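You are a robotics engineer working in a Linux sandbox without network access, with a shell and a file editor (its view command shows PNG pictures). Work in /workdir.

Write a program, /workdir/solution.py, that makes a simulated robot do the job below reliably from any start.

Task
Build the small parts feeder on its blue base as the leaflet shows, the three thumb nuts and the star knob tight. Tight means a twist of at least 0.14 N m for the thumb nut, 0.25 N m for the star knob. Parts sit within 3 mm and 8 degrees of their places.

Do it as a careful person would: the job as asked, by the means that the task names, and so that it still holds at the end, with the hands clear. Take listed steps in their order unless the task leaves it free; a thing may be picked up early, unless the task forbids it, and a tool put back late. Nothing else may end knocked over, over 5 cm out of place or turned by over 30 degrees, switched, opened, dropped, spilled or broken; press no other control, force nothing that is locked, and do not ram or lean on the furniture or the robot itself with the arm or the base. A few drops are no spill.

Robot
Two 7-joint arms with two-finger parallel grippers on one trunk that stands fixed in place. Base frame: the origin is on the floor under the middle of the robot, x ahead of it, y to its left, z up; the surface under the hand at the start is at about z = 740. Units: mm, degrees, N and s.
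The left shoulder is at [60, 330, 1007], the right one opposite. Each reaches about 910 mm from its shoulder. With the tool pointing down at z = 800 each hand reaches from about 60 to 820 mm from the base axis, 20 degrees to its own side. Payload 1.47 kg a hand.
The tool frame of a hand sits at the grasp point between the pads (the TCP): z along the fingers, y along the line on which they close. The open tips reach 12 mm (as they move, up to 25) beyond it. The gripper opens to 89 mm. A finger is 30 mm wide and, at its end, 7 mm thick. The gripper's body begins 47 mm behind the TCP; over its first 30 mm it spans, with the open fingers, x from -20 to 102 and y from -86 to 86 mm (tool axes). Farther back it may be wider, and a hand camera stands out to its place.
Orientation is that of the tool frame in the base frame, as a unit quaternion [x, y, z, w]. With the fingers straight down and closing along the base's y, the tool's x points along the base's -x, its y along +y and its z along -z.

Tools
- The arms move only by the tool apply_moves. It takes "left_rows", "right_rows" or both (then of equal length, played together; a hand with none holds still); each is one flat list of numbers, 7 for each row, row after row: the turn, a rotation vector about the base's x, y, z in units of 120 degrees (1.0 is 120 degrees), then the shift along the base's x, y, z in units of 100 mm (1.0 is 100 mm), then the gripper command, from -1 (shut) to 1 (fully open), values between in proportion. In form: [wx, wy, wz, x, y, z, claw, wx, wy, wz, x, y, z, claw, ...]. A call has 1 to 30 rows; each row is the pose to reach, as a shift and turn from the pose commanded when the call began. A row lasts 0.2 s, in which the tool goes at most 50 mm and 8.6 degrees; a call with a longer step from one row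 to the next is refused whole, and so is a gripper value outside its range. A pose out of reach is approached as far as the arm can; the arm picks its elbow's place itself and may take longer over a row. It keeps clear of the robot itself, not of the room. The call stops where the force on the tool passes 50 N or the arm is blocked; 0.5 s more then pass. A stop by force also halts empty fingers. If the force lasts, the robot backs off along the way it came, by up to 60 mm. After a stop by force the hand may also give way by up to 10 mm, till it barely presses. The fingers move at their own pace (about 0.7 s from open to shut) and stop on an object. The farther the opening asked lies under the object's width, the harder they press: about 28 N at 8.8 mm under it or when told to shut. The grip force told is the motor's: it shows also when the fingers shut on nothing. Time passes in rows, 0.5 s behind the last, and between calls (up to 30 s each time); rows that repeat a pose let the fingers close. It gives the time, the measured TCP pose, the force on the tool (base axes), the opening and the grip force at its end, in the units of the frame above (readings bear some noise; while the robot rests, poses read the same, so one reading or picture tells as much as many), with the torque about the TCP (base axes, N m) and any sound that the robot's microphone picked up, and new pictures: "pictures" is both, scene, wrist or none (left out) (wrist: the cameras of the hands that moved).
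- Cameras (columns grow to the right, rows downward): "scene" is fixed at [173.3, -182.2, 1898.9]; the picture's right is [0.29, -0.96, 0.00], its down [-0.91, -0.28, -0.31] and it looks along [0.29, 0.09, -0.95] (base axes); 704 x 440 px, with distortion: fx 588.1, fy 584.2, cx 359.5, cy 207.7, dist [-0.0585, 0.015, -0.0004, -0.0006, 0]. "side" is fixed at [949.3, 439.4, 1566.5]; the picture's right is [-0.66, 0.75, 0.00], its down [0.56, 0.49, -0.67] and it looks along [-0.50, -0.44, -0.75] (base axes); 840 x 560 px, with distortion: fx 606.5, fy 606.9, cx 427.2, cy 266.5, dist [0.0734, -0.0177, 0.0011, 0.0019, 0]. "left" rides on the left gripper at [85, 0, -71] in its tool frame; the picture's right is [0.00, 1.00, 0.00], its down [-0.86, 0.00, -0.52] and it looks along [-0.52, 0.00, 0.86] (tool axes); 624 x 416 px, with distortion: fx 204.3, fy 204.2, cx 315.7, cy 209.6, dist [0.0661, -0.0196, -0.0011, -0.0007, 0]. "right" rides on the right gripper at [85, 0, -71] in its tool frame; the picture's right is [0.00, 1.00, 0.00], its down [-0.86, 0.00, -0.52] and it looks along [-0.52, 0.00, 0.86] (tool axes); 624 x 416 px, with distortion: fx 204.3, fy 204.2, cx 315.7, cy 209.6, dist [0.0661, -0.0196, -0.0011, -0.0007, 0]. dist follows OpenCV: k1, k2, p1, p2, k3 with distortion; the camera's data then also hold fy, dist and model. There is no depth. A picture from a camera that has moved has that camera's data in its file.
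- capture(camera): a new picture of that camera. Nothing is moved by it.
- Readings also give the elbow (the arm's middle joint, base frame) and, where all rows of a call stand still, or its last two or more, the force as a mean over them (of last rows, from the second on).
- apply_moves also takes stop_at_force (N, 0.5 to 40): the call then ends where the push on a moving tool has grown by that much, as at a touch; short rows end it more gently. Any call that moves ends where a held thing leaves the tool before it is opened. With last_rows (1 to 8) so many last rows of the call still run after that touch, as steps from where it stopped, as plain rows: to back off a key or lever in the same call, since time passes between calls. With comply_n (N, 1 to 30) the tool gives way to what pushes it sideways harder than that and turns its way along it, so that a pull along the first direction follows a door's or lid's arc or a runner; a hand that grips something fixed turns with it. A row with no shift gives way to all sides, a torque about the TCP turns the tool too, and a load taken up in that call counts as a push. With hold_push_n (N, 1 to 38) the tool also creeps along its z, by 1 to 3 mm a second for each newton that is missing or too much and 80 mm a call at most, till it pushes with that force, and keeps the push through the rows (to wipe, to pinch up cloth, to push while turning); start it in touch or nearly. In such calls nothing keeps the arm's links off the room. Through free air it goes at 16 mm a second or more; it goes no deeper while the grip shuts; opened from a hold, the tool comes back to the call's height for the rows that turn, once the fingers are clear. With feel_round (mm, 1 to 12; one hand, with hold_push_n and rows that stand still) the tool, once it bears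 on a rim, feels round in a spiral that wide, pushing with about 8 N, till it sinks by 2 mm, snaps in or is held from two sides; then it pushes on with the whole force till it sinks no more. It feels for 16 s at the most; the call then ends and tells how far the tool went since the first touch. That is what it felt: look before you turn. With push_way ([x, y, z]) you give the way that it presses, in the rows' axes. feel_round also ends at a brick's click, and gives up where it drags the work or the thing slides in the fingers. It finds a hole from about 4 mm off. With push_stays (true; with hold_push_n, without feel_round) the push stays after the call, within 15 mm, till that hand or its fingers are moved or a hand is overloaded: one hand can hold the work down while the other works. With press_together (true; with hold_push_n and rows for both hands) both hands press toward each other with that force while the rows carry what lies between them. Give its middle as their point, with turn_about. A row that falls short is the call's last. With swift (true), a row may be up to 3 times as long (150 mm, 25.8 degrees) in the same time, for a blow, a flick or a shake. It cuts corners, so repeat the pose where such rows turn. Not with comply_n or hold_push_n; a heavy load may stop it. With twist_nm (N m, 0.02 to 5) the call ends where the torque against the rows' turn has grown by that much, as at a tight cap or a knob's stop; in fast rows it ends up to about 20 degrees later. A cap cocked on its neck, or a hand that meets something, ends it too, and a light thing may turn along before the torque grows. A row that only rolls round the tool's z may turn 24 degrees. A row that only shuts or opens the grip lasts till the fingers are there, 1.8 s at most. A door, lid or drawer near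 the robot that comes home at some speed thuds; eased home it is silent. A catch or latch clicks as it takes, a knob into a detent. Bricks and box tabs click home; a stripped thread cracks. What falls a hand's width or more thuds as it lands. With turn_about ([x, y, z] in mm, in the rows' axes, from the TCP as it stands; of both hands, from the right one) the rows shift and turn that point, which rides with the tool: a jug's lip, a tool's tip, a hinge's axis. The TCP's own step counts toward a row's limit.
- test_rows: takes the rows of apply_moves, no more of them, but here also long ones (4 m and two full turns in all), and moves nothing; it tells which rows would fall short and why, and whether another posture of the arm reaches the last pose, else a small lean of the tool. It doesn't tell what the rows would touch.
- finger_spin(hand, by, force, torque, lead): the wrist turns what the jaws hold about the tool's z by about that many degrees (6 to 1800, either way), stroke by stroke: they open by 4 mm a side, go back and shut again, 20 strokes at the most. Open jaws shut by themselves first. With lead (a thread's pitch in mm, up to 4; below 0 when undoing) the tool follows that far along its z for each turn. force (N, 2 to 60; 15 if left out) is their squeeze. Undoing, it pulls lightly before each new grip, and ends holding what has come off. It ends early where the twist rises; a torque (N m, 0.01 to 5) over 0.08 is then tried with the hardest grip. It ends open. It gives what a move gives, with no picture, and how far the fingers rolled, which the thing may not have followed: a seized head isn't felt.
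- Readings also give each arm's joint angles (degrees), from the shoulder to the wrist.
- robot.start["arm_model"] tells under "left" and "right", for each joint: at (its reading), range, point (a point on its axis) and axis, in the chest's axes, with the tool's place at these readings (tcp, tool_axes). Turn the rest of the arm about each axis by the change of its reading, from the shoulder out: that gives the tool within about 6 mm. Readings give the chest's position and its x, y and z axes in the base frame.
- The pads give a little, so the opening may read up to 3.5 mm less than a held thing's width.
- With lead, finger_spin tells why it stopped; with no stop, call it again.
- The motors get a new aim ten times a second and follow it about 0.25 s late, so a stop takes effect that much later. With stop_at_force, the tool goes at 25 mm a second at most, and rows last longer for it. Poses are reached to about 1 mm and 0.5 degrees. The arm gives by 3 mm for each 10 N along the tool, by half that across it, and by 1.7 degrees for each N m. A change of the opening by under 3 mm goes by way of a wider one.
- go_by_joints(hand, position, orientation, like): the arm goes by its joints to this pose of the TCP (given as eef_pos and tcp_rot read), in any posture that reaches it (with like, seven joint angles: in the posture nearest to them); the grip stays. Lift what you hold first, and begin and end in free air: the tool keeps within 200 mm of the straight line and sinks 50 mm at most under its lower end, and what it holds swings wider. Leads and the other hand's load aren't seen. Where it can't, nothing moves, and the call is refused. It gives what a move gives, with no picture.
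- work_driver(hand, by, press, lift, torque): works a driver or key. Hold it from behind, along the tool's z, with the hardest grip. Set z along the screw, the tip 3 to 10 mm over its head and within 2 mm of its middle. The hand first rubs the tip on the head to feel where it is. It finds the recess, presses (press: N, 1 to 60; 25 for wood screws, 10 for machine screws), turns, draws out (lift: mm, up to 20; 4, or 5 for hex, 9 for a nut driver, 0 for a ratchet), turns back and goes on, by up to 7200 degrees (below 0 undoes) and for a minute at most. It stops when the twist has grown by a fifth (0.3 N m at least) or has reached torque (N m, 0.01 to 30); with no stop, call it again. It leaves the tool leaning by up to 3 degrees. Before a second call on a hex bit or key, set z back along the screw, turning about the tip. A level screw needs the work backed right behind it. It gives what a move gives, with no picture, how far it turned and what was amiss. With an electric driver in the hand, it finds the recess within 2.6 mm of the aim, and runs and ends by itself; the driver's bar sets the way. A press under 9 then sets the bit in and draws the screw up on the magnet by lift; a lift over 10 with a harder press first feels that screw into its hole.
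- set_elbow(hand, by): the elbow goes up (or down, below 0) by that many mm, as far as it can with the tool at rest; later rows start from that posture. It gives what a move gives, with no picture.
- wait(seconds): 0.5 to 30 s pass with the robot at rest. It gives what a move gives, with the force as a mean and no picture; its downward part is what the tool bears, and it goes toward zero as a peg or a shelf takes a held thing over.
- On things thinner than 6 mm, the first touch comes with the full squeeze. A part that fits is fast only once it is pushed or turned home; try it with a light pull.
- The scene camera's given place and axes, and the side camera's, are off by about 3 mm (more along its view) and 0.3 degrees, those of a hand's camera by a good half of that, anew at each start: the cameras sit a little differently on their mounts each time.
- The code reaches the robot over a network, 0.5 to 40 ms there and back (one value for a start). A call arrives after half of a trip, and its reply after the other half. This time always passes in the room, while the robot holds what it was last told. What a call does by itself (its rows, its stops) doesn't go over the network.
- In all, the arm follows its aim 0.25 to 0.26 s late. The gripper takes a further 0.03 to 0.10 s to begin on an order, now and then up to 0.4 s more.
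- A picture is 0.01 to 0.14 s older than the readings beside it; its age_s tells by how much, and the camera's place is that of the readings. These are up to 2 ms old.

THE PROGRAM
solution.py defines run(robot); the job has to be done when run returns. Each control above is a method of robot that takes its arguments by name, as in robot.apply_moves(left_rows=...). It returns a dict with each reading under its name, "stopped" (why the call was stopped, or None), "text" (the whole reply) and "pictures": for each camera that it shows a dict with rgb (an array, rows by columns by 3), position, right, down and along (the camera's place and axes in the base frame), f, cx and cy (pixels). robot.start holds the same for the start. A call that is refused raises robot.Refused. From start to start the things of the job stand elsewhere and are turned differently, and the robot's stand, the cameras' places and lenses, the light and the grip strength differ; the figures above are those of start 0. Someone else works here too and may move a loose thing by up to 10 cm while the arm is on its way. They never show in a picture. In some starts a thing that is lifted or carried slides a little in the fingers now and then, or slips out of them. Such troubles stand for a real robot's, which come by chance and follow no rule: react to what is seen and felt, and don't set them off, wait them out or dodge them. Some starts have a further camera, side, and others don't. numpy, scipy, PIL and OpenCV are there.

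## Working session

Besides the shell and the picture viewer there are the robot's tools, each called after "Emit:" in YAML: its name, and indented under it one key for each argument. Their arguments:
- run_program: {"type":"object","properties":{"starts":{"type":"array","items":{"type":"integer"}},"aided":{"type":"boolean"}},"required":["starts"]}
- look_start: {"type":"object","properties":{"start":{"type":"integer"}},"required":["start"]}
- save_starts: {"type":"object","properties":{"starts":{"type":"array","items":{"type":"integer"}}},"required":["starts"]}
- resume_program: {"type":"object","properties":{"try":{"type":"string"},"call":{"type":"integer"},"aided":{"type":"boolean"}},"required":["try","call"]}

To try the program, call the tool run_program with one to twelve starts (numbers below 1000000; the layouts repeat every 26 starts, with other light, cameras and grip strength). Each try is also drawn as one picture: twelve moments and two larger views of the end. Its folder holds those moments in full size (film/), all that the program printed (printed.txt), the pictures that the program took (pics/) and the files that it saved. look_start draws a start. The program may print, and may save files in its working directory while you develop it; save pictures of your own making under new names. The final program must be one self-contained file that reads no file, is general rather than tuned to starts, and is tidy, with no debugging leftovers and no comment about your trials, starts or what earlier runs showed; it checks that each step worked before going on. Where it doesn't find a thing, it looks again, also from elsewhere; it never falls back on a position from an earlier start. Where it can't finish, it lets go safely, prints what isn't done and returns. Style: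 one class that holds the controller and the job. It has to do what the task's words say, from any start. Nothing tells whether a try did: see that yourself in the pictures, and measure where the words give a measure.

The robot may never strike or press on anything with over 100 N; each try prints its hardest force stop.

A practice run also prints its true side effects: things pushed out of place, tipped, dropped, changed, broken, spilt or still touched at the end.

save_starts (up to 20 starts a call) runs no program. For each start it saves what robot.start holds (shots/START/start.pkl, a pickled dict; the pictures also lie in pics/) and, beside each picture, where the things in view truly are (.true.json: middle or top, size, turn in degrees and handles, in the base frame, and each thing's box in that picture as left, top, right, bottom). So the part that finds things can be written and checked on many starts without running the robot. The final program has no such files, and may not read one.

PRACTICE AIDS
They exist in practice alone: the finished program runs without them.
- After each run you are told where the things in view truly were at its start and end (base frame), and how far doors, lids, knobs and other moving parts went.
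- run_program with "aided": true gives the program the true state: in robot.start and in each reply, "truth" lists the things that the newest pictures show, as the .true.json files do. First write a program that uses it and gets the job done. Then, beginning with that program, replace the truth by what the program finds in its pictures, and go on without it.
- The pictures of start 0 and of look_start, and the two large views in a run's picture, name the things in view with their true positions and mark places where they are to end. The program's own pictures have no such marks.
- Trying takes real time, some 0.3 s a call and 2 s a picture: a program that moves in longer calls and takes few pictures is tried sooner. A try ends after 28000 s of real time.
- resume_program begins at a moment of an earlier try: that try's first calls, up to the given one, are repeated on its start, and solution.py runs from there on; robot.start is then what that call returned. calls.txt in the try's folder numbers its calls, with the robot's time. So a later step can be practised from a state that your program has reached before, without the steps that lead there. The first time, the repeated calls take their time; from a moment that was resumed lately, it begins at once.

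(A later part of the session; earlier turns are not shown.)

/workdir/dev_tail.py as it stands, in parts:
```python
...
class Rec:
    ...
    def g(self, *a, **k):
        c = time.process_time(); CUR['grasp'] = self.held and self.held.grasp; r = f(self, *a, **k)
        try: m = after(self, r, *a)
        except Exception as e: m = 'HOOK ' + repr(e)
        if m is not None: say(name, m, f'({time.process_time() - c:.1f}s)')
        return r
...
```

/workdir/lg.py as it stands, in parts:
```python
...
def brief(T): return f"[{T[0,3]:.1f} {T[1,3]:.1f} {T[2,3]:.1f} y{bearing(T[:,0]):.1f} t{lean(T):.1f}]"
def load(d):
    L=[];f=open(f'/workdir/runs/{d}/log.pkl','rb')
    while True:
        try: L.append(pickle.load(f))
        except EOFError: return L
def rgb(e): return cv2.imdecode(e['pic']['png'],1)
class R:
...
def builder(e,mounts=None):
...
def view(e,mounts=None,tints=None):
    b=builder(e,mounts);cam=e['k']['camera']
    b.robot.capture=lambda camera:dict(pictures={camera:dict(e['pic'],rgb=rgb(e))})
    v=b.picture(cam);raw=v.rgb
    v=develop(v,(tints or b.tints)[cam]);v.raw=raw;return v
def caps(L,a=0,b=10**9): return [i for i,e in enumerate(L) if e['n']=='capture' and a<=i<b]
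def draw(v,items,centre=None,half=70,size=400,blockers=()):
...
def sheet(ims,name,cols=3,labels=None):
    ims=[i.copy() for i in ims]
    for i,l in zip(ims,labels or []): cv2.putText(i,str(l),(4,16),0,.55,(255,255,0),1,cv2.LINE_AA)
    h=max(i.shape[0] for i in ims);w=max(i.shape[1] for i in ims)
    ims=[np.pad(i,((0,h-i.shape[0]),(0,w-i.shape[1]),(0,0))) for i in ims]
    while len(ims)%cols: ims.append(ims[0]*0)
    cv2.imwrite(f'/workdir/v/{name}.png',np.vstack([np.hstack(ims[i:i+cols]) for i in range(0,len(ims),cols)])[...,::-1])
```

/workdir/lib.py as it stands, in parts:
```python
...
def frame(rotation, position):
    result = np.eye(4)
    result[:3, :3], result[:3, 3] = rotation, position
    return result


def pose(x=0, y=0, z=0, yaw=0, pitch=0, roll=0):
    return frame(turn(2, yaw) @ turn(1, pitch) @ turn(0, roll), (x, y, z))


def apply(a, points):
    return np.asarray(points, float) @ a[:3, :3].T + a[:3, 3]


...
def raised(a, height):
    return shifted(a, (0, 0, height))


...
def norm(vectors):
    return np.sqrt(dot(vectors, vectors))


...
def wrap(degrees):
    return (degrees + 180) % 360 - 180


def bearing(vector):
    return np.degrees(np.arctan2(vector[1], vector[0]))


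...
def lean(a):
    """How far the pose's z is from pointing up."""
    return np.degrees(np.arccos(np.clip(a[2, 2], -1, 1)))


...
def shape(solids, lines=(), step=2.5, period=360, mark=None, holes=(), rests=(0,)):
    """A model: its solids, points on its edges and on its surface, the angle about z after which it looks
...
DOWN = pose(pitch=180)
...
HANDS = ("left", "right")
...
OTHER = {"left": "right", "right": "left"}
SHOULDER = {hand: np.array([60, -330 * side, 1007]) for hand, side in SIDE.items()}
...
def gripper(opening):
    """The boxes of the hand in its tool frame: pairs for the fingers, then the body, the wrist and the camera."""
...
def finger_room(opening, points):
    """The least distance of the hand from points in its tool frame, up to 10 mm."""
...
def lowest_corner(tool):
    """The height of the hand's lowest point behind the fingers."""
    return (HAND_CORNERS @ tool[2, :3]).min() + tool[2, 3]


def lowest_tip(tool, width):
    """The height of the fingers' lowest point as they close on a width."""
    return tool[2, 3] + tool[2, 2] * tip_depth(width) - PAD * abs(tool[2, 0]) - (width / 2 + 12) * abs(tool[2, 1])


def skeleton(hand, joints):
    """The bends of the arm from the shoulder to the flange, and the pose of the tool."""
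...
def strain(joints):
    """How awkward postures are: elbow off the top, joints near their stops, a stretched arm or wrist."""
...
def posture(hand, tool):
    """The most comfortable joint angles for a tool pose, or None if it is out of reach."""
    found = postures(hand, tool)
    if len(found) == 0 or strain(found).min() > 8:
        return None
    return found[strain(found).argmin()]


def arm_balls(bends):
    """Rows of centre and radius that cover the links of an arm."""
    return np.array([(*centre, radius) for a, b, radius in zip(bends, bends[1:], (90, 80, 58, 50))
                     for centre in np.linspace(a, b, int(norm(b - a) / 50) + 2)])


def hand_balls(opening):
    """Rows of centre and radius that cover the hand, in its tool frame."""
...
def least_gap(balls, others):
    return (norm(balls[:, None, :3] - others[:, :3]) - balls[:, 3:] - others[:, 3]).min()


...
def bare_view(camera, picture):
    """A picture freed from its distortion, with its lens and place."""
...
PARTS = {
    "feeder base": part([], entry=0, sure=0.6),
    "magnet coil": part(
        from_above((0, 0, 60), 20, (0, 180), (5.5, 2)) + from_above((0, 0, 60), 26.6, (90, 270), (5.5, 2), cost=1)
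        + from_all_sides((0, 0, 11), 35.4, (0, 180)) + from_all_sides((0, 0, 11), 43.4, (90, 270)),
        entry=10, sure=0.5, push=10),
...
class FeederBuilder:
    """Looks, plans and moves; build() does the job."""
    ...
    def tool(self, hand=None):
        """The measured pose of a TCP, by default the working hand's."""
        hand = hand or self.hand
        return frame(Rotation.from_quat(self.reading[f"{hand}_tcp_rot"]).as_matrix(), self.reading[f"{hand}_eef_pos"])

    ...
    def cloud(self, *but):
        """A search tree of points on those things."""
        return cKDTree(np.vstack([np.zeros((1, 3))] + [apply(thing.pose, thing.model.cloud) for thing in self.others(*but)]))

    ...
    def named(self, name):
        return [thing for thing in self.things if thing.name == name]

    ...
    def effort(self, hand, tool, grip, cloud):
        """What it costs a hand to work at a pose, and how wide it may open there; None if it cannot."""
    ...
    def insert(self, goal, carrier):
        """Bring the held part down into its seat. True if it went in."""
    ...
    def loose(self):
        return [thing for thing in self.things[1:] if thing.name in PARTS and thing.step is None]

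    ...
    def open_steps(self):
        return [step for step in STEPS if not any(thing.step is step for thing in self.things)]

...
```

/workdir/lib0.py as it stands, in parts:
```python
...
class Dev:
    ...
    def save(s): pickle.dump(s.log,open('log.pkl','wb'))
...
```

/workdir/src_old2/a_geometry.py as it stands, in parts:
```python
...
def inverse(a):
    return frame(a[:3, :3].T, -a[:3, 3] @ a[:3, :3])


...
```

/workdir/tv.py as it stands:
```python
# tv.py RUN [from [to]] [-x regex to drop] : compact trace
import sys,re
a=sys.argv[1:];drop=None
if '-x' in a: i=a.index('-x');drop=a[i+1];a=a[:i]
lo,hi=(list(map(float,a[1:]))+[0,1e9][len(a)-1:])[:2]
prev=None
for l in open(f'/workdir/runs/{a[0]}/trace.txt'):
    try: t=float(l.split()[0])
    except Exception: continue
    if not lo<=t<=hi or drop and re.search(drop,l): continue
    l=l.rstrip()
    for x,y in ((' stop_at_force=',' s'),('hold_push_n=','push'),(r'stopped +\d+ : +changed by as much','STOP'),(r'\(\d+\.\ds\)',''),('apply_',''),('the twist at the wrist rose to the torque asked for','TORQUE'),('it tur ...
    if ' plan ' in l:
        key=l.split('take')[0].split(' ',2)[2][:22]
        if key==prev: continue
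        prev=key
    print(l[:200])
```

```bash
cd /workdir && python3 tv.py 018_start45 800 1200 -x "spot|hold_push|twist|sight|inspect|set_down True|pick nut True" | cut -c1-200 | head -30; echo; python3 tv.py 018_start36 1343 2030 -x "spot|hold_push|twist|sight|free_roll|STOP|pick nut True|set_down True" | cut -c1-170 | head -60
```

```text
802 #539 pick nut True o19.1 g25.4 F[0.2 -1.5 -1.1] held d[-0.5 0.1 1.4] t0/1 
808 #546 s3 [585.9 16.3 772.2] F [-0.5 -0.8 1.3] o 19.1 STOP held d[0.1 0.3 0.6] t0/1
813 #549 plan nut REST left c6.6 w19 take[586.1 16.2 772.5 y180.0 t179.8] o33 leave[586.1 16.1 771.8 y180.0 t180.0] o33 goal[586.1 16.1 740.5 y0.0 t0.0] 
841 #567 pick nut True o19.3 g25.8 F[0.2 -0.5 -0.6] held d[-0.2 -0.4 0.1] t0/0 
882 #596 pick nut True o19.4 g26.0 F[0.5 0.1 -1.2] held d[0 -0.3 -0.2] t0/0 
907 #615 plan nut REST left c7.8 w19 take[586.9 15.8 771.3 y-111.2 t180.0] o27 leave[586.1 16.1 771.8 y180.0 t180.0] o33 goal[586.1 16.1 740.5 y-60.0 t0.0] 
923 #624 pick nut True o19.2 g25.8 F[0.2 -0.3 0.0] held d[0.5 0 0.6] t0/0 
934 #634 plan nut REST left c6.9 w19 take[586.0 15.8 772.0 y120.2 t180.0] o33 leave[586.1 16.1 771.8 y-0.0 t180.0] o33 goal[586.1 16.1 740.5 y180.0 t0.0] 
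949 #643 plan nut REST left c7.4 w19 take[585.8 15.6 771.3 y144.9 t180.0] o33 leave[586.1 16.1 771.8 y-0.0 t180.0] o33 goal[586.1 16.1 740.5 y180.0 t0.0] 
967 #654 pick nut True o19.0 g26.2 F[0.7 -0.5 -0.3] held d[-0.6 0.7 0 ] t0/0 
981 #665 plan nut REST left c6.6 w19 take[585.6 15.5 771.6 y-0.0 t179.7] o33 leave[586.1 16.1 771.8 y-0.0 t180.0] o33 goal[586.1 16.1 740.5 y180.0 t0.0] 
1012 #684 pick nut True o19.2 g25.5 F[0.1 -0.4 0.0] held d[0.3 0.2 1.1] t0/0 
1019 #692 s3 [586.2 15.8 772.5] F [-0.8 1.0 1.8] o 19.2 STOP held d[0 -0.3 0.1] t0/0
1053 #713 pick nut True o19.3 g25.6 F[-0.6 0.2 -1.0] held d[-0.4 0.1 0.1] t0/0 
1092 #741 pick nut True o19.0 g25.8 F[-0.2 -0.3 -0.3] held d[-0.2 0.4 0.3] t0/0 
1105 #752 END

1343 #871 seated nut True q1.58 off[-0.3 -0.2 0.7 0 0 0 ] truth d[0.5 -0.1 0.4] y30.0 t0 ==== 
1343 #871 plan nut REST None 
1343 #871 plan nut REST left c33.2 w19 take[238.1 -301.2 767.1 y37.6 t180.0] o33 leave[401.5 173.2 767.3 y60.0 t105.0] o33 goal[406.1 181.1 753.5 y-21.5 t105.0] 
1358 #873 REFUSED go_by_joints it found no way there; nothing moved
1359 #874 travel FAILED [178.0 -215.4 882.1 y14.9 t180.0] 
1359 #874 REFUSED go_by_joints it found no way there; nothing moved
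1361 #875 travel FAILED [217.6 -267.2 882.1 y59.9 t180.0] 
1376 #882 REFUSED go_by_joints it found no way there; nothing moved
1378 #883 travel FAILED [228.0 -202.1 882.1 y-165.1 t180.0] 
1382 #886 inspect nut left 3v q1.71[230.0 -308.1 754.8 y-22.4 t180.0] truth d[-0.1 -0.2 -0.6] y-11.0 t180 
1382 #886 plan nut REST left c32.5 w19 take[238.7 -301.4 767.1 y37.6 t180.0] o33 leave[401.5 173.2 767.3 y60.0 t105.0] o33 goal[406.1 181.1 753.5 y-21.5 t105.0] 
1403 #896 pick nut True o19.1 g28.1 F[-0.7 0.7 0.0] held d[0.5 0.5 0.1] t180/180 
1412 #904 s3 [401.2 173.1 775.5] F [-0.6 -0.8 -0.2] o 19.1 STOP held d[0.4 0.1 -0.5] t105/105
1416 #907 plan nut REST None 
1416 #907 plan nut REST right c19.6 w19 take[405.6 203.8 777.0 y60.0 t146.7] o33 leave[449.9 200.4 763.5 y-30.0 t105.0] o33 goal[466.1 191.1 743.0 y-120.0 t15.0] 
1440 #918 inspect nut right 3v q1.03[411.9 178.2 743.8 y-10.6 t43.0] truth d[1.9 1.2 -0.8] y-30.0 t90 
1440 #918 plan nut REST right c8.2 w19 take[395.9 181.2 770.1 y-10.6 t137.0] o33 leave[403.1 175.9 770.8 y-120.0 t180.0] o33 goal[406.1 181.1 740.5 y-120.0 t0.0] 
1455 #929 pick nut True o15.2 g28.0 F[-0.8 -0.4 -0.3] held d[0 0.5 -0.4] t43/89 
1465 #938 s3 [403.8 177.5 772.7] F [-0.3 0.2 -0.8] o 15.2 STOP held d[-0.6 -0.2 -0.5] t0/88
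1470 #941 plan nut FIT right c2.5 w19 take[406.4 181.9 773.4 y120.1 t179.8] o33 leave[453.0 -29.8 872.3 y121.1 t180.0] o33 goal[453.0 -29.8 841.0 y-118.9 t0.0] 
1485 #951 inspect nut right 3v q1.23[416.5 176.5 749.5 y149.7 t90.0] truth d[3.1 -1.8 -0.5] y-119.0 t90 
1485 #951 plan nut REST right c12.3 w19 take[399.2 186.5 768.8 y149.7 t180.0] o33 leave[454.4 197.8 766.3 y-30.0 t105.0] o33 goal[466.1 191.1 741.9 y150.0 t15.0] 
1500 #961 pick nut True o19.1 g27.9 F[-0.1 -0.7 -1.4] held d[3.5 -1.8 -0.5] t90/90 
1510 #969 s3 [455.1 197.9 772.1] F [0.4 -0.2 0.8] o 19.1 STOP held d[-0.9 0.4 -3.6] t15/165
1515 #972 plan nut REST None 
1515 #972 plan nut FIT right c2.6 w19 take[473.5 187.3 777.5 y150.1 t164.8] o33 leave[453.0 -29.8 872.3 y121.1 t180.0] o33 goal[453.0 -29.8 841.0 y121.1 t0.0] 
1533 #982 inspect nut right 3v q1.49[460.6 194.3 754.8 y169.5 t180.0] truth d[-0.4 0.4 -0.6] y61.0 t180 
1533 #982 plan nut REST right c32.8 w19 take[466.2 196.3 767.1 y19.5 t180.0] o33 leave[467.1 196.2 763.5 y-30.0 t105.0] o33 goal[476.1 191.1 754.5 y84.1 t105.0] 
1553 #994 pick nut True o19.1 g28.0 F[0.0 -0.5 -0.9] held d[0.4 -0.1 0.1] t180/180 
1561 #1002 s3 [467.7 197.1 771.3] F [-0.5 0.6 -0.1] o 19.1 STOP held d[-0.4 0.5 -1 ] t105/105
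1566 #1005 plan nut REST None 
1566 #1005 plan nut REST left c11.3 w19 take[500.6 178.1 770.7 y-30.0 t149.6] o33 leave[408.2 167.4 765.1 y60.0 t105.0] o33 goal[416.1 181.1 740.5 y90.0 t0.0] 
1591 #1017 inspect nut left 3v q1.23[464.4 196.8 749.5 y-27.8 t90.0] truth d[-0.1 0.3 -0.5] y60.0 t90 
1612 #1028 pick nut True o19.2 g27.6 F[0.3 0.9 -0.4] held d[0.3 -0.4 0.7] t90/90 
1621 #1034 s4 [408.7 169.6 772.4] F [0.6 -0.2 -1.1] o 19.2 STOP held d[-0.5 -1 1.1] t15/15
1623 #1036 s3 [409.4 168.9 772.6] F [0.0 0.2 3.0] o 19.2 STOP held d[-0.7 -0.7 0.4] t15/15
1627 #1039 plan nut REST None 
1627 #1039 plan nut FIT left c2.7 w19 take[420.3 187.7 779.4 y-120.0 t164.9] o33 leave[453.0 -29.8 872.3 y-118.9 t180.0] o33 goal[453.0 -29.8 841.0 y-118.9 t0.0] 
1647 #1049 inspect nut left 3v q1.22[415.8 181.6 740.0 y154.7 t0.0] truth d[0.8 0.6 0.4] y-152.0 t0 
1647 #1049 plan nut FIT left c2.6 w19 take[415.8 181.6 771.3 y-55.3 t180.0] o33 leave[453.0 -29.8 872.3 y-58.9 t180.0] o33 goal[453.0 -29.8 841.0 y151.1 t0.0] 
1662 #1062 pick nut True o19.0 g27.6 F[0.8 0.6 -0.6] held d[-0.4 -0.4 0.3] t0/0 
1668 #1071 s3 [454.2 -31.3 883.4] F [-0.9 1.2 0.1] o 19.0 STOP held d[-0.7 -0.2 0.2] t0/1
1676 #1072 insert True at[0.5 -0.1 6.2 -0.2 0 0 ] held d[-0.6 0.1 -0.4] t0/1 
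1773 #1113 tighten True 
1783 #1122 seated nut True q1.77 off[-0.9 -0.8 0.2 0 0 0 ] truth d[-0.9 0.4 0.4] y-173.0 t0 ==== 
1783 #1122 plan nut REST None 
1783 #1122 plan nut REST left c6.7 w19 take[499.3 113.9 770.1 y-167.1 t137.0] o33 leave[460.1 131.1 770.8 y180.0 t180.0] o33 goal[466.1 131.1 740.5 y-180.0 t0.0] 
1783 #1122 plan cone REST left c7.1 w54 take[516.8 87.8 764.3 y-5.0 t179.8] o68 leave[414.3 179.3 764.7 y-150.0 t180.0] o68 goal[414.3 179.3 740.5 y30.0 t0.0] 
1795 #1128 inspect cone left 2v q1.59[516.7 86.9 740.0 y109.2 t0.0] truth d[-0.4 -0.1 0 ] y-15.0 t0 
1795 #1128 plan cone REST left c6.4 w54 take[516.7 86.9 764.2 y-70.8 t180.0] o68 leave[414.3 179.3 764.7 y180.0 t180.0] o68 goal[414.3 179.3 740.5 y0.0 t0.0] 
1808 #1138 pick cone True o53.9 g28.1 F[1.0 -0.6 0.0] held d[-0.3 0.5 0 ] t0/0 
1820 #1148 plan nut REST left c7.0 w19 take[499.3 113.9 770.1 y-167.1 t137.0] o33 leave[500.1 101.1 770.8 y180.0 t180.0] o33 goal[506.1 101.1 740.5 y-180.0 t0.0] 
1831 #1157 inspect nut left 3v q1.70[494.4 116.2 743.8 y32.4 t43.0] truth d[0.1 0.5 -0.8] y83.0 t43 
1831 #1157 plan nut REST left c8.0 w19 take[480.6 107.5 770.1 y32.4 t137.0] o33 leave[509.1 95.9 770.8 y-60.0 t180.0] o33 goal[506.1 101.1 740.5 y-60.0 t0.0] 
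1847 #1169 pick nut True o19.2 g28.0 F[0.8 0.7 0.3] held d[-0.4 -0.3 -0.5] t43/44 
1861 #1180 plan nut FIT left c2.5 w19 take[506.8 101.4 771.3 y120.3 t179.8] o33 leave[441.9 -123.5 872.3 y90.9 t180.0] o33 goal[441.9 -123.5 841.0 y-89.1 t0.0] 
1872 #1189 inspect nut left 3v q1.80[507.0 101.2 740.0 y14.9 t0.0] truth d[0 0.2 0.4] y-18.0 t0 
1888 #1201 pick nut True o19.2 g27.9 F[-0.6 -0.1 -1.2] held d[-0.8 0 -0.2] t0/0 
1897 #1212 s3 [442.6 -123.6 878.8] F [-0.2 0.0 0.1] o 19.2 STOP held d[-0.5 0.2 0.5] t0/0
1899 #1212 insert True at[0.6 -0.4 6.1 -0.4 0 0 ] held d[-0.5 0.2 0.5] t0/0 
```

```bash
cd /workdir && export OMP_NUM_THREADS=1 OPENBLAS_NUM_THREADS=1 && cat > q2.py <<'E'
# low tool poses with a strong lean: where did they stop
from lg import *
for run in sys.argv[1:]:
    L=load(run)
    for i,e in enumerate(L):
        if e['n']!='apply_moves' or 'stop_at_force' not in e['k']: continue
        h='left' if 'left_rows' in e['k'] else 'right';r=e['r'];T=frame(Rotation.from_quat(r[h+'_tcp_rot']).as_matrix(),r[h+'_eef_pos'])
        rows=np.reshape(e['k'][h+'_rows'],(-1,7))
        if lean(T)<128 and T[2,3]<790 and rows[-1,5]<0 and (r['stopped'] or e['k']['stop_at_force']==3):
            bends=skeleton(h,r[h+'_joint angles'])[0]
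            print(run[4:],i,h[0],T[:3,3],f"t{lean(T):.0f} xz{T[2,0]:.2f} yz{T[2,1]:.2f}",'STOP' if r['stopped'] else '    ',f"corner{lowest_corner(T)-740:.0f} tip{lowest_tip(T,r[h+'_opening'])-740:.0f} bends{(bends[2:,2]-740).round()}",'F',r[h+'_wrist_force'],'T',r[h+'_ft_torque'],'j7',r[h+'_joint angles'][6])
    del L
E
python3 q2.py 018_start36 018_start28 018_start35 015_start16 015_start23 | cut -c1-200
```

```text
start36 533 l [415.  181.4 771.9] t105 xz0.96 yz0.00 STOP corner23 tip10 bends[163.  96.  71.] F [-0.5, -0.1, -0.2] T [-0.01, -0.05, 0.0] j7 -155.3
start36 596 r [394.6  98.  780.2] t105 xz0.97 yz-0.00 STOP corner31 tip18 bends[166. 103.  79.] F [0.7, -0.8, 1.8] T [0.03, 0.14, 0.04] j7 148.9
start36 598 r [394.5  98.5 779. ] t106 xz0.96 yz-0.00 STOP corner30 tip17 bends[168. 106.  80.] F [0.0, -1.5, 2.6] T [0.06, 0.35, 0.11] j7 148.8
start36 644 r [400.9  79.9 771.9] t105 xz0.97 yz-0.00 STOP corner23 tip10 bends[152.  96.  71.] F [0.1, -0.6, -0.3] T [0.05, 0.01, 0.01] j7 140.0
start36 789 r [454.7 197.6 771.9] t105 xz0.97 yz0.00 STOP corner23 tip10 bends[142.  97.  71.] F [0.6, 0.6, 0.7] T [0.05, 0.07, -0.02] j7 128.1
start36 903 l [401.2 173.1 775.5] t105 xz0.97 yz0.00 STOP corner26 tip13 bends[170. 100.  74.] F [-0.6, -0.8, -0.2] T [-0.01, -0.01, -0.01] j7 163.5
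start36 968 r [455.1 197.9 772.1] t105 xz0.97 yz-0.00 STOP corner23 tip10 bends[141.  96.  71.] F [0.4, -0.2, 0.8] T [0.06, 0.04, -0.04] j7 128.0
start36 1001 r [467.7 197.1 771.3] t105 xz0.96 yz0.00 STOP corner23 tip9 bends[142.  97.  71.] F [-0.5, 0.6, -0.1] T [0.06, 0.05, 0.0] j7 127.5
start36 1033 l [408.7 169.6 772.4] t105 xz0.97 yz-0.00 STOP corner23 tip10 bends[164.  95.  70.] F [0.6, -0.2, -1.1] T [-0.01, -0.03, 0.01] j7 159.5
start36 1035 l [409.4 168.9 772.6] t105 xz0.97 yz0.00 STOP corner23 tip11 bends[163.  94.  70.] F [0.0, 0.2, 3.0] T [-0.11, 0.13, -0.01] j7 159.6
start28 566 l [381.3 239.7 772. ] t105 xz0.97 yz0.00 STOP corner23 tip10 bends[165.  96.  71.] F [-0.4, 0.3, -0.3] T [0.01, 0.02, -0.01] j7 -159.2
start28 597 l [382.5 242.4 772.2] t105 xz0.97 yz-0.00 STOP corner23 tip10 bends[165.  96.  71.] F [-0.2, -0.6, 0.1] T [-0.01, 0.02, -0.02] j7 -159.7
start28 626 l [381.2 239.3 772. ] t105 xz0.97 yz-0.00 STOP corner23 tip10 bends[165.  96.  71.] F [-0.4, -0.3, 0.3] T [0.03, 0.01, -0.03] j7 -159.2
start28 628 l [381.2 239.2 771.8] t105 xz0.97 yz0.00 STOP corner23 tip10 bends[164.  96.  71.] F [0.5, -0.5, -0.1] T [0.01, -0.03, 0.0] j7 -159.2
start28 659 l [456.6 184.2 772.4] t105 xz0.97 yz0.00 STOP corner23 tip10 bends[166.  96.  71.] F [-0.7, 0.6, -0.1] T [0.03, 0.0, 0.01] j7 -162.1
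start35 506 l [424.5 189.4 771.7] t105 xz0.96 yz0.00 STOP corner23 tip10 bends[164.  96.  71.] F [0.4, 0.1, -1.0] T [0.01, -0.05, 0.01] j7 -156.8
start35 547 l [423.  187.5 772.4] t105 xz0.97 yz0.00 STOP corner23 tip10 bends[163.  95.  71.] F [0.4, 0.0, 1.5] T [0.19, -0.15, 0.08] j7 -157.4
start35 616 l [425.  192.5 772.5] t105 xz0.97 yz-0.00 STOP corner23 tip11 bends[163.  95.  70.] F [0.5, -0.1, -0.9] T [0.03, -0.01, 0.02] j7 -157.8
start35 618 l [425.9 192.  772.3] t105 xz0.97 yz-0.00 STOP corner23 tip10 bends[163.  96.  71.] F [0.0, -0.4, 0.1] T [0.0, -0.03, 0.04] j7 -157.0
start35 657 l [422.9 187.8 772.8] t105 xz0.97 yz0.00 STOP corner24 tip11 bends[164.  96.  71.] F [0.4, 0.2, 0.3] T [-0.03, -0.03, 0.0] j7 -157.5
start35 798 l [421.1 185.4 771.6] t105 xz0.97 yz-0.00 STOP corner23 tip10 bends[164.  96.  71.] F [0.1, -0.9, 0.8] T [0.08, -0.04, 0.04] j7 -157.1
start16 506 r [330.2 226.1 771.6] t105 xz0.96 yz0.00 STOP corner23 tip9 bends[148.  97.  72.] F [-0.7, -0.4, 3.6] T [-0.22, -0.28, -0.15] j7 -134.2
start16 551 r [332.5 223.9 771.8] t105 xz0.97 yz-0.00 STOP corner23 tip10 bends[149.  97.  71.] F [-0.7, 0.5, 0.5] T [-0.03, 0.0, -0.03] j7 -135.2
start23 528 l [521.2 310.8 771.2] t105 xz0.96 yz0.00 STOP corner22 tip9 bends[164.  97.  71.] F [0.0, -0.1, 3.4] T [0.19, 0.04, 0.05] j7 -155.2
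start23 569 l [507.4 341.7 772.1] t105 xz0.97 yz-0.00 STOP corner23 tip10 bends[160.  96.  71.] F [-0.1, -0.7, -0.5] T [0.03, -0.05, -0.03] j7 -151.3
start23 981 l [650.9 289.9 771. ] t106 xz0.96 yz0.00 STOP corner22 tip9 bends[152.  97.  71.] F [-0.7, -1.0, 1.6] T [0.19, 0.06, 0.08] j7 -138.3
start23 1083 l [638.8 308.5 771.2] t105 xz0.96 yz0.00 STOP corner22 tip9 bends[153.  98.  72.] F [0.8, -0.7, 1.1] T [0.05, 0.0, 0.02] j7 -138.6
```

```bash
cd /workdir && export OMP_NUM_THREADS=1 OPENBLAS_NUM_THREADS=1 && cat > q3.py <<'E'
from lg import *
ims=[]
for run in sys.argv[1:]:
    L=load(run)
    for i in caps(L,0,120):
        e=L[i]
        if e['k']['camera']!='side': continue
        v=view(e,tints={'side':np.array([150,150,130.])}) if not e['state']['tints'] else view(e);b=builder(e)
        for h in HANDS:
            m=shape(gripper(89),step=5);T=b.tool(h)
            ims.append(draw(v,[(m,T)],apply(T,(0,0,-110)),170,500));ims.append(draw(v,[],apply(T,(0,0,-110)),170,500))
        break
sheet(ims[:4],'s',2)
E
ls runs/018_start36/ runs/018_start36/film | head -30; python3 - <<'E'
from PIL import Image
a=Image.open('/workdir/start0/pics/000_side.png');print(a.size);a.resize((1260,840),Image.LANCZOS).save('/workdir/v/s.png')
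E
```

```text
runs/018_start36/:
calls.txt
film
film.png
log.pkl
pics
printed.txt
solution.py
trace.txt

runs/018_start36/film:
00_0s.png
01_48s.png
02_91s.png
03_230s.png
04_376s.png
05_580s.png
06_794s.png
07_992s.png
08_1227s.png
09_1677s.png
10_2091s.png
11_2490s.png
(840, 560)
```

View /workdir/v/s.png

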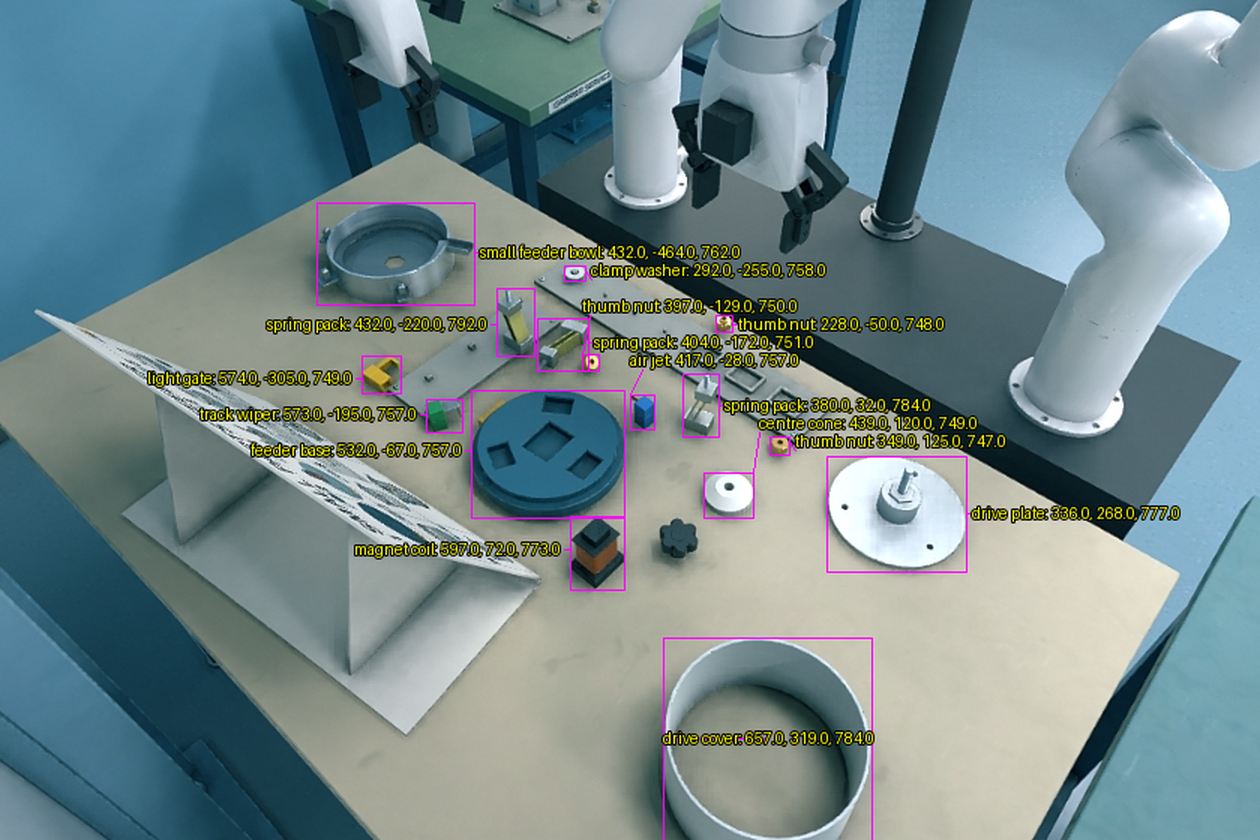

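```bash
cd /workdir && export OMP_NUM_THREADS=1 OPENBLAS_NUM_THREADS=1 && cat > q3.py <<'E'
from lg import *
import json
from PIL import Image
st=pickle.load(open('shots/0/start.pkl','rb'));r=R();r.start=st;b=FeederBuilder(r)
ims=[]
v=bare_view('side',st['pictures']['side']);v.pose=v.given;v.raw=v.rgb;v.free=np.ones(v.rgb.shape[:2])
m=shape(eval(sys.argv[1]),step=3)
for h in HANDS:
    T=b.tool(h)
    ims.append(draw(v,[(m,T)],apply(T,(0,0,-110)),140,550));ims.append(draw(v,[],apply(T,(0,0,-110)),140,550))
sheet(ims,'s',2)
E
python3 q3.py 'gripper(89)[6:10]+[box((-56,-20),20,(-125,-80),"black")]'
```

```text
(no output)
```

View /workdir/v/s.png

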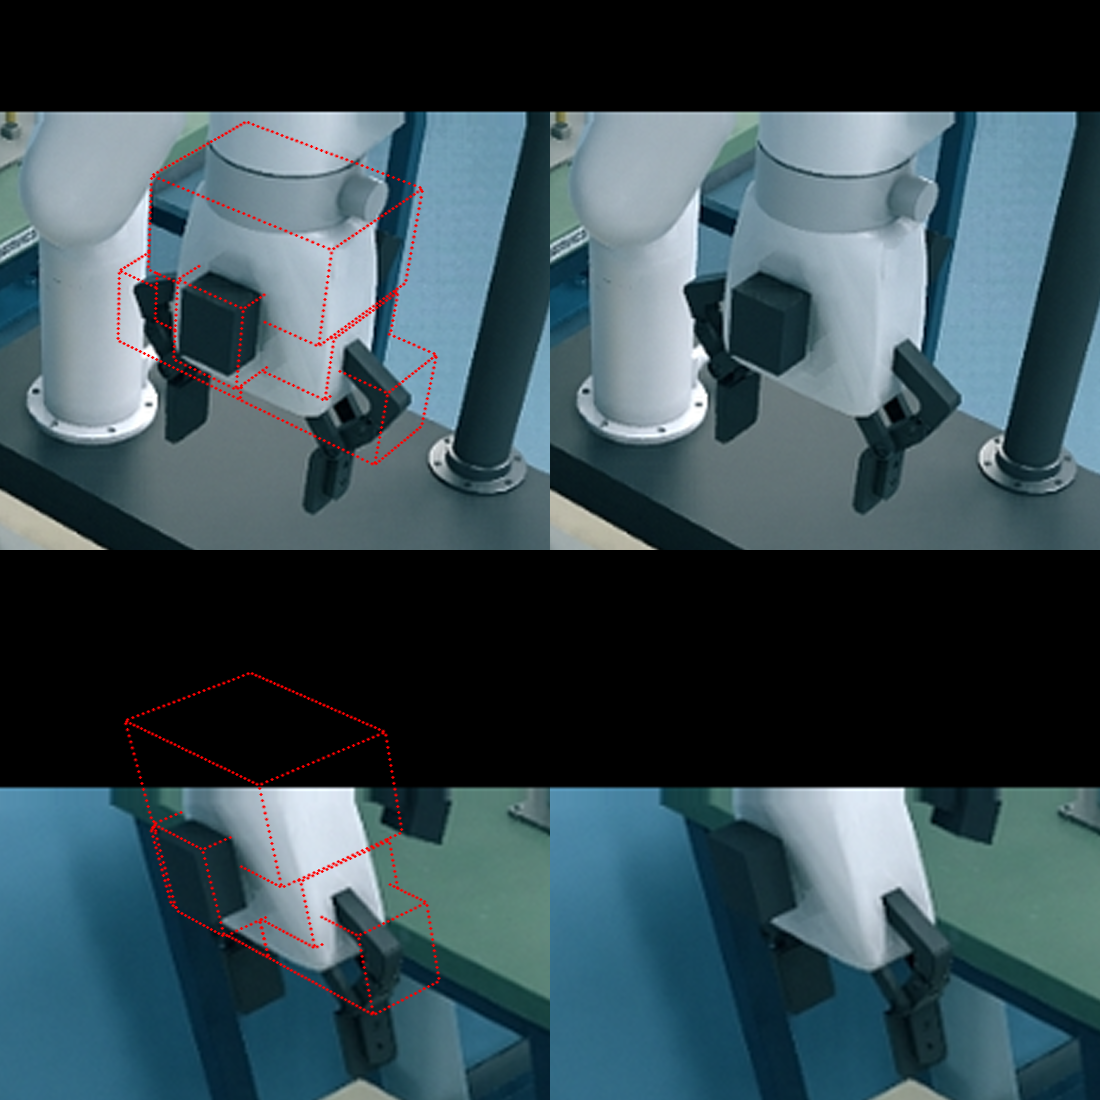

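```bash
cd /workdir && export OMP_NUM_THREADS=1 OPENBLAS_NUM_THREADS=1 && cat > q4.py <<'E'
from lg import *
import re,glob
def gaps(h,q):
    bends,T=skeleton(h,q);A=arm_balls(bends);n0=int(norm(bends[1]-bends[0])/50)+2;n1=int(norm(bends[2]-bends[1])/50)+2
    col=np.array([(0,0,z,0) for z in range(700,1400,20)]);oth=np.array([(*SHOULDER[OTHER[h]][:2],z,0) for z in range(740,1100,20)]);own=np.array([(*SHOULDER[h][:2],z,0) for z in range(740,960,20)])
    z=lambda B:np.c_[B[:,:3],0*B[:,3]];hb=hand_balls(89);H=np.c_[apply(T,hb[:,:3]),hb[:,3]]
    return np.array([least_gap(z(A[:n0]),col),least_gap(z(A[n0:n0+n1]),col),least_gap(z(A[n0+n1:]),col),least_gap(H,col),least_gap(z(A[n0:]),oth),least_gap(z(A[n0+3:]),own),least_gap(H,z(A[:n0])),least_gap(H,z(A[n0:n0+n1-1]))]).round()
ok=[]
print('cols: upper,fore,wrist,hand vs column | arm vs other post | own post | hand vs upper | hand vs fore')
for d in sorted(glob.glob('runs/01[58]_*')):
    run=d[5:];L=load(run);T=open(d+'/trace.txt').read().split('\n')
    for e in L:
        if e['n']=='go_by_joints': ok.append(gaps(e['k']['hand'],np.array(e['k']['like'])))
    seen=set()
    for a,b in zip(T,T[1:]):
        if 'REFUSED go_by' in a and 'travel FAILED' in b:
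            i=int(b.split()[1][1:]);e=next(x for x in L[i-1::-1] if x['n']!='capture');h=e['k'].get('hand') or ('left' if 'left_rows' in e['k'] else 'right')
            x,y,z,yaw,t=map(float,re.findall(r'\[(\S+) (\S+) (\S+) y(\S+) t(\S+)\]',b)[0])
            P=pose(x,y,z,yaw=yaw)@pose(pitch=180-t if t>179 else -(180-t))@pose(yaw=180)@DOWN
            if abs(wrap(bearing(P[:,0])-yaw))>5 : print('yaw?')
            q=posture(h,P)
            if q is not None and (x//20,y//20) not in seen: print(run[4:],h[0],(x,y,z,yaw,t),q.round().astype(int),gaps(h,q).astype(int),'from',np.round(e['r'][h+'_joint angles']).astype(int))
            seen.add((x//20,y//20))
    del L
ok=np.array(ok);print(len(ok));print(np.percentile(ok,[0,0.2,1,5],axis=0).round())
E
python3 q4.py | cut -c1-190
```

```text
cols: upper,fore,wrist,hand vs column | arm vs other post | own post | hand vs upper | hand vs fore
start0 l (212.6, 273.6, 881.9, 115.4, 180.0) [-27 -92  43 174  43  96  93] [243 206 283 265 540 187  93  97] from [ 18 -46   2 163   2  62  44]
start0 l (217.3, 212.3, 881.9, 160.4, 180.0) [-23 -91  52 168  53  98 147] [254 188 242 222 520 213  92 104] from [ 18 -47   2 159   1  68  44]
start27 l (500.4, 296.4, 907.9, -17.5, 180.0) [ 49  -2 -45 129  -1  53 -12] [335 349 522 508 692 348 380 128] from [ -28  -11   16  147 -107  -22  -48]
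start28 l (266.4, -115.1, 882.1, 152.8, 180.0) [  59   10    7  120   -1   51 -141] [264 197 240 171 298 361 384 124] from [ 72  25   0  93   0  62 -45]
start28 l (197.1, 154.1, 880.7, 127.9, 180.0) [ 14 -60  39 168  36  69 150] [335 222 222 161 503 229 112 119] from [ 46 -31   5 155   3  56  86]
start28 r (198.1, -161.7, 880.7, -129.4, 180.0) [-17 -93  57 164  58 101 126] [273 173 199 167 493 223 107  99] from [ 44 -32   5 156   3  56  86]
start35 l (201.5, 160.7, 880.4, 129.9, 180.0) [-18 -92  57 164  59 101 126] [270 172 200 169 492 225 109  99] from [ 53 -32  -4 156  -2  56  91]
start36 r (392.5, 181.1, 1004.9, -0.0, 105.0) [ 89  20 -14 110 -83  67 126] [198 125 204 265 176 377 408 119] from [  56   28    2   78   -1   74 -122]
start36 r (385.9, 108.9, 903.0, -39.5, 180.0) [ 53  18   0 105   0  57  93] [261 245 344 323 394 388 406 117] from [ 72  42   9  97 -70  95 142]
start36 r (361.9, 91.7, 903.0, -39.5, 180.0) [ 59  13  -5 112   1  55  93] [263 238 318 297 385 377 403 118] from [ 72  42   9  97 -70  95 142]
start36 r (399.5, 82.4, 886.3, -60.0, 105.0) [ 76  58  -6  64 -48 113 135] [148 148 347 304 198 422 300  90] from [ 60   9 -10  93   2  78 -96]
start36 r (394.1, 78.0, 885.4, -30.0, 105.0) [ 79  35  -3 105 -67  88 141] [162 133 231 255 184 373 371 109] from [ 65   0 -14 104   0  76 -95]
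start36 l (178.0, -215.4, 882.1, 14.9, 180.0) [ 77  22   1 103   0  55  93] [201 130 215 197 164 389 409 118] from [ 44 -47   3 133   2  94  76]
start36 l (217.6, -267.2, 882.1, 59.9, 180.0) [ 75  33   0  85   0  62 135] [174 143 277 260 170 413 406 119] from [ 44 -45   3 127   2  98  76]
start36 l (228.0, -202.1, 882.1, -165.1, 180.0) [ 74  22  -1 103   1  55 -93] [209 157 242 227 211 389 409 118] from [ 16 -29  -1 124  -1  85  15]
start44 l (181.4, -188.1, 882.1, -25.3, 180.0) [ 79  17  -2 110   1  53  51] [217 133 200 208 187 378 411 121] from [ 60  -7   7 134   1  53  86]
start46 l (620.2, 29.3, 927.6, -0.0, 120.0) [ 45  33   3 109  77 -43 -45] [272 272 380 460 442 367 360 108] from [14 21 -2 84 31 70 93]
3882
[[ 38.  38. 141. 110. 171. 187.  93.  74.]
 [130. 129. 177. 126. 181. 226. 139.  87.]
 [165. 152. 205. 153. 207. 242. 178.  99.]
 [225. 199. 268. 230. 331. 277. 241. 108.]]
```

```bash
cd /workdir && export OMP_NUM_THREADS=1 OPENBLAS_NUM_THREADS=1 && cat > q5.py <<'E'
from lg import *
L=load('018_start45');i=caps(L,465,475)[-1];b=builder(L[i]);st=b.open_steps()[0];seat=b.named(st.carrier)[0].pose@st.seat
print(st.name,brief(seat),[brief(t.pose) for t in b.named('leaflet')])
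t=min((t for t in b.loose() if t.name==st.name),key=lambda t:norm(t.pose[:2,3]-(586,16)));cloud=b.cloud(t);g=PARTS[t.name].grips[0]
for h in HANDS:
  for yaw in range(0,360,45):
    tool=seat@pose(yaw=yaw)@g.pose;q=posture(h,tool);ready=tool@pose(z=-18)
    pts=apply(inverse(tool),cloud.data)
    print(h,yaw,None if q is None else (q.round(),round(strain(q),1)),posture(h,ready) is not None,posture(h,raised(ready,70)) is not None,finger_room(19,pts).round(1),finger_room(33,pts+(0,0,78)).round(1),None if q is None else (cloud.query(arm_balls(skeleton(h,q)[0])[:,:3])[0]-arm_balls(skeleton(h,q)[0])[:,3]).min().round(),b.effort(h,tool,g,cloud) is not None)
print([(t.name,brief(t.pose)) for t in b.things if t.name in('leaflet','feeder base')])
E
python3 q5.py; python3 - <<'E'
import pickle,sys
sys.path.insert(0,'/workdir')
from lg import *
print([(n,brief(P)) for n,P,q in pickle.load(open('/workdir/v/found45.pkl','rb')) if n in('leaflet','feeder base')])
E
grep -E "spot leaflet" runs/018_start45/trace.txt runs/015_start19/trace.txt | cut -c1-220
```

```text
thumb nut [719.8 -116.3 841.1 y-102.6 t0.1] ['[874.8 -170.8 740.2 y1.4 t0.1]']
left 0 None False False 6.0 10.0 None False
left 45 None False False 6.0 10.0 None False
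left 90 None False False 5.9 10.0 None False
left 135 None False False 5.9 10.0 None False
left 180 None False False 6.0 10.0 None False
left 225 None False False 6.0 10.0 None False
left 270 None False False 5.9 10.0 None False
left 315 None False False 5.9 10.0 None False
right 0 (array([ 19.,  53.,  -2.,  53.,   1.,  74., -60.]), np.float64(0.0)) True False 6.0 10.0 74.0 False
right 45 (array([  19.,   53.,   -2.,   53.,    1.,   74., -105.]), np.float64(0.0)) True False 6.0 10.0 74.0 False
right 90 (array([  19.,   53.,   -2.,   53.,    1.,   74., -150.]), np.float64(0.0)) True False 5.9 10.0 74.0 False
right 135 (array([ 32.,  57., -29.,  52.,  25.,  77., 156.]), np.float64(0.8)) True False 5.9 10.0 74.0 False
right 180 (array([ 19.,  53.,  -2.,  53.,   1.,  74., 120.]), np.float64(0.0)) True False 6.0 10.0 74.0 False
right 225 (array([19., 53., -2., 53.,  1., 74., 75.]), np.float64(0.0)) True False 6.0 10.0 74.0 False
right 270 (array([19., 53., -2., 53.,  1., 74., 30.]), np.float64(0.0)) True False 5.9 10.0 74.0 False
right 315 (array([ 19.,  53.,  -2.,  53.,   1.,  74., -15.]), np.float64(0.0)) True False 5.9 10.0 74.0 False
[('feeder base', '[668.4 -97.6 740.0 y-102.4 t0.1]'), ('leaflet', '[874.8 -170.8 740.2 y1.4 t0.1]')]
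[('feeder base', '[667.8 -97.0 739.6 y-102.2 t0.1]'), ('leaflet', '[874.9 -169.7 739.8 y1.2 t0.1]')]
runs/018_start45/trace.txt:   21.7 #17 spot leaflet q0.85[875.1 -171.0 740.3 y1.3 t0.1]; q0.52[455.3 -76.5 740.2 y0.2 t0.1] (6.4s)
runs/018_start45/trace.txt:   96.3 #72 spot leaflet q1.18[874.8 -170.8 740.2 y1.4 t0.1] (4.3s)
runs/015_start19/trace.txt:   21.4 #17 spot leaflet q1.26[869.6 -166.1 740.5 y1.3 t0.2]; q0.23[455.0 -36.4 740.2 y-0.0 t0.1] (2.2s)
runs/015_start19/trace.txt:   94.9 #72 spot leaflet q1.57[874.6 -170.6 740.5 y1.3 t0.1] (4.6s)
```

```bash
cd /workdir && export OMP_NUM_THREADS=1 OPENBLAS_NUM_THREADS=1 && cat > q6.py <<'E'
# unexpected motion of things that are not held: q6.py RUN...
from lg import *
for run in sys.argv[1:]:
    L=load(run);prev={};held=None;out=[];tprev={}
    T=open(f'runs/{run}/trace.txt').read().split('\n');ev=[]
    for l in T:
        w=l.split()
        if len(w)>4 and w[2]=='pick': ev.append((int(w[1][1:]),l.split('pick ')[1].split(' True')[0].split(' False')[0]))
    drops=[int(l.split()[1][1:]) for l in T if ' lose ' in l];t=0
    for i,e in enumerate(L):
        t=e['r'].get('t',t)
        cur=[n for j,n in ev if j<=i+8][-2:]
        by={}
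        for x in e['r'].get('truth') or []: by.setdefault(x['name'],[]).append(x)
        for n,X in by.items():
            for x in X:
                c=np.array(x['centre']);P=prev.setdefault(n,[])
                k=min(range(len(P)),key=lambda k:norm(P[k][0]-c)) if P else None
                many=n.endswith(('nut','pack'))
                if k is None or many and norm(P[k][0]-c)>25: P.append((c,x['tilt'],i));continue
                d=norm(P[k][0]-c)
                if (d>2.5 or abs(P[k][1]-x['tilt'])>4) and not any(n.endswith(m) for m in cur) and not any(P[k][2]-1<=j<=i+1 for j in drops):
                    out.append(f"{t:.0f}#{P[k][2]}-{i} {n.split()[-1]} {P[k][0].astype(int)}->{c.astype(int)} t{x['tilt']} while {cur[-1].split()[-1] if cur else ''}")
                P[k]=(c,x['tilt'],i)
    print(run,len(out));print('  '+'\n  '.join(out[:int(os.environ.get('N',10))]))
    del L
E
python3 q6.py 018_start45 018_start27 018_start28 018_start35 018_start36 018_start41 018_start44 018_start46 | cut -c1-150
```

```text
018_start45 4
  915#614-615 pack [ 632 -137  808]->[ 634 -135  809] t5 while nut
  915#614-615 pack [652 -46 808]->[658 -45 810] t8 while nut
  915#614-615 pack [ 721 -109  808]->[ 724 -110  809] t4 while nut
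  915#614-615 plate [669 -97 871]->[675 -96 873] t0 while nut
018_start27 0
  
018_start28 16
  1591#942-943 bowl [455 -84 890]->[456 -77 898] t20 while cone
  1594#944-945 bowl [458 -76 899]->[457 -76 896] t18 while cone
  1595#946-947 bowl [457 -76 896]->[455 -84 890] t0 while cone
  1610#957-958 bowl [455 -84 890]->[454 -79 895] t14 while cone
  1611#958-959 bowl [454 -79 895]->[458 -76 897] t19 while cone
  1613#960-961 bowl [460 -75 897]->[460 -83 893] t8 while cone
  1614#961-962 bowl [460 -83 893]->[451 -85 891] t7 while cone
  1888#1098-1099 bowl [450 -83 891]->[453 -79 894] t12 while cone
  1889#1099-1100 bowl [453 -79 894]->[455 -77 896] t17 while cone
  1890#1100-1101 bowl [455 -77 896]->[458 -75 896] t18 while cone
018_start35 0
  
018_start36 0
  
018_start41 2
  159#93-94 coil [ 587 -209  773]->[ 587 -208  784] t0 while 
  1656#991-992 bowl [ 448 -541  762]->[ 449 -541  773] t1 while cover
018_start44 0
  
018_start46 0
  
```

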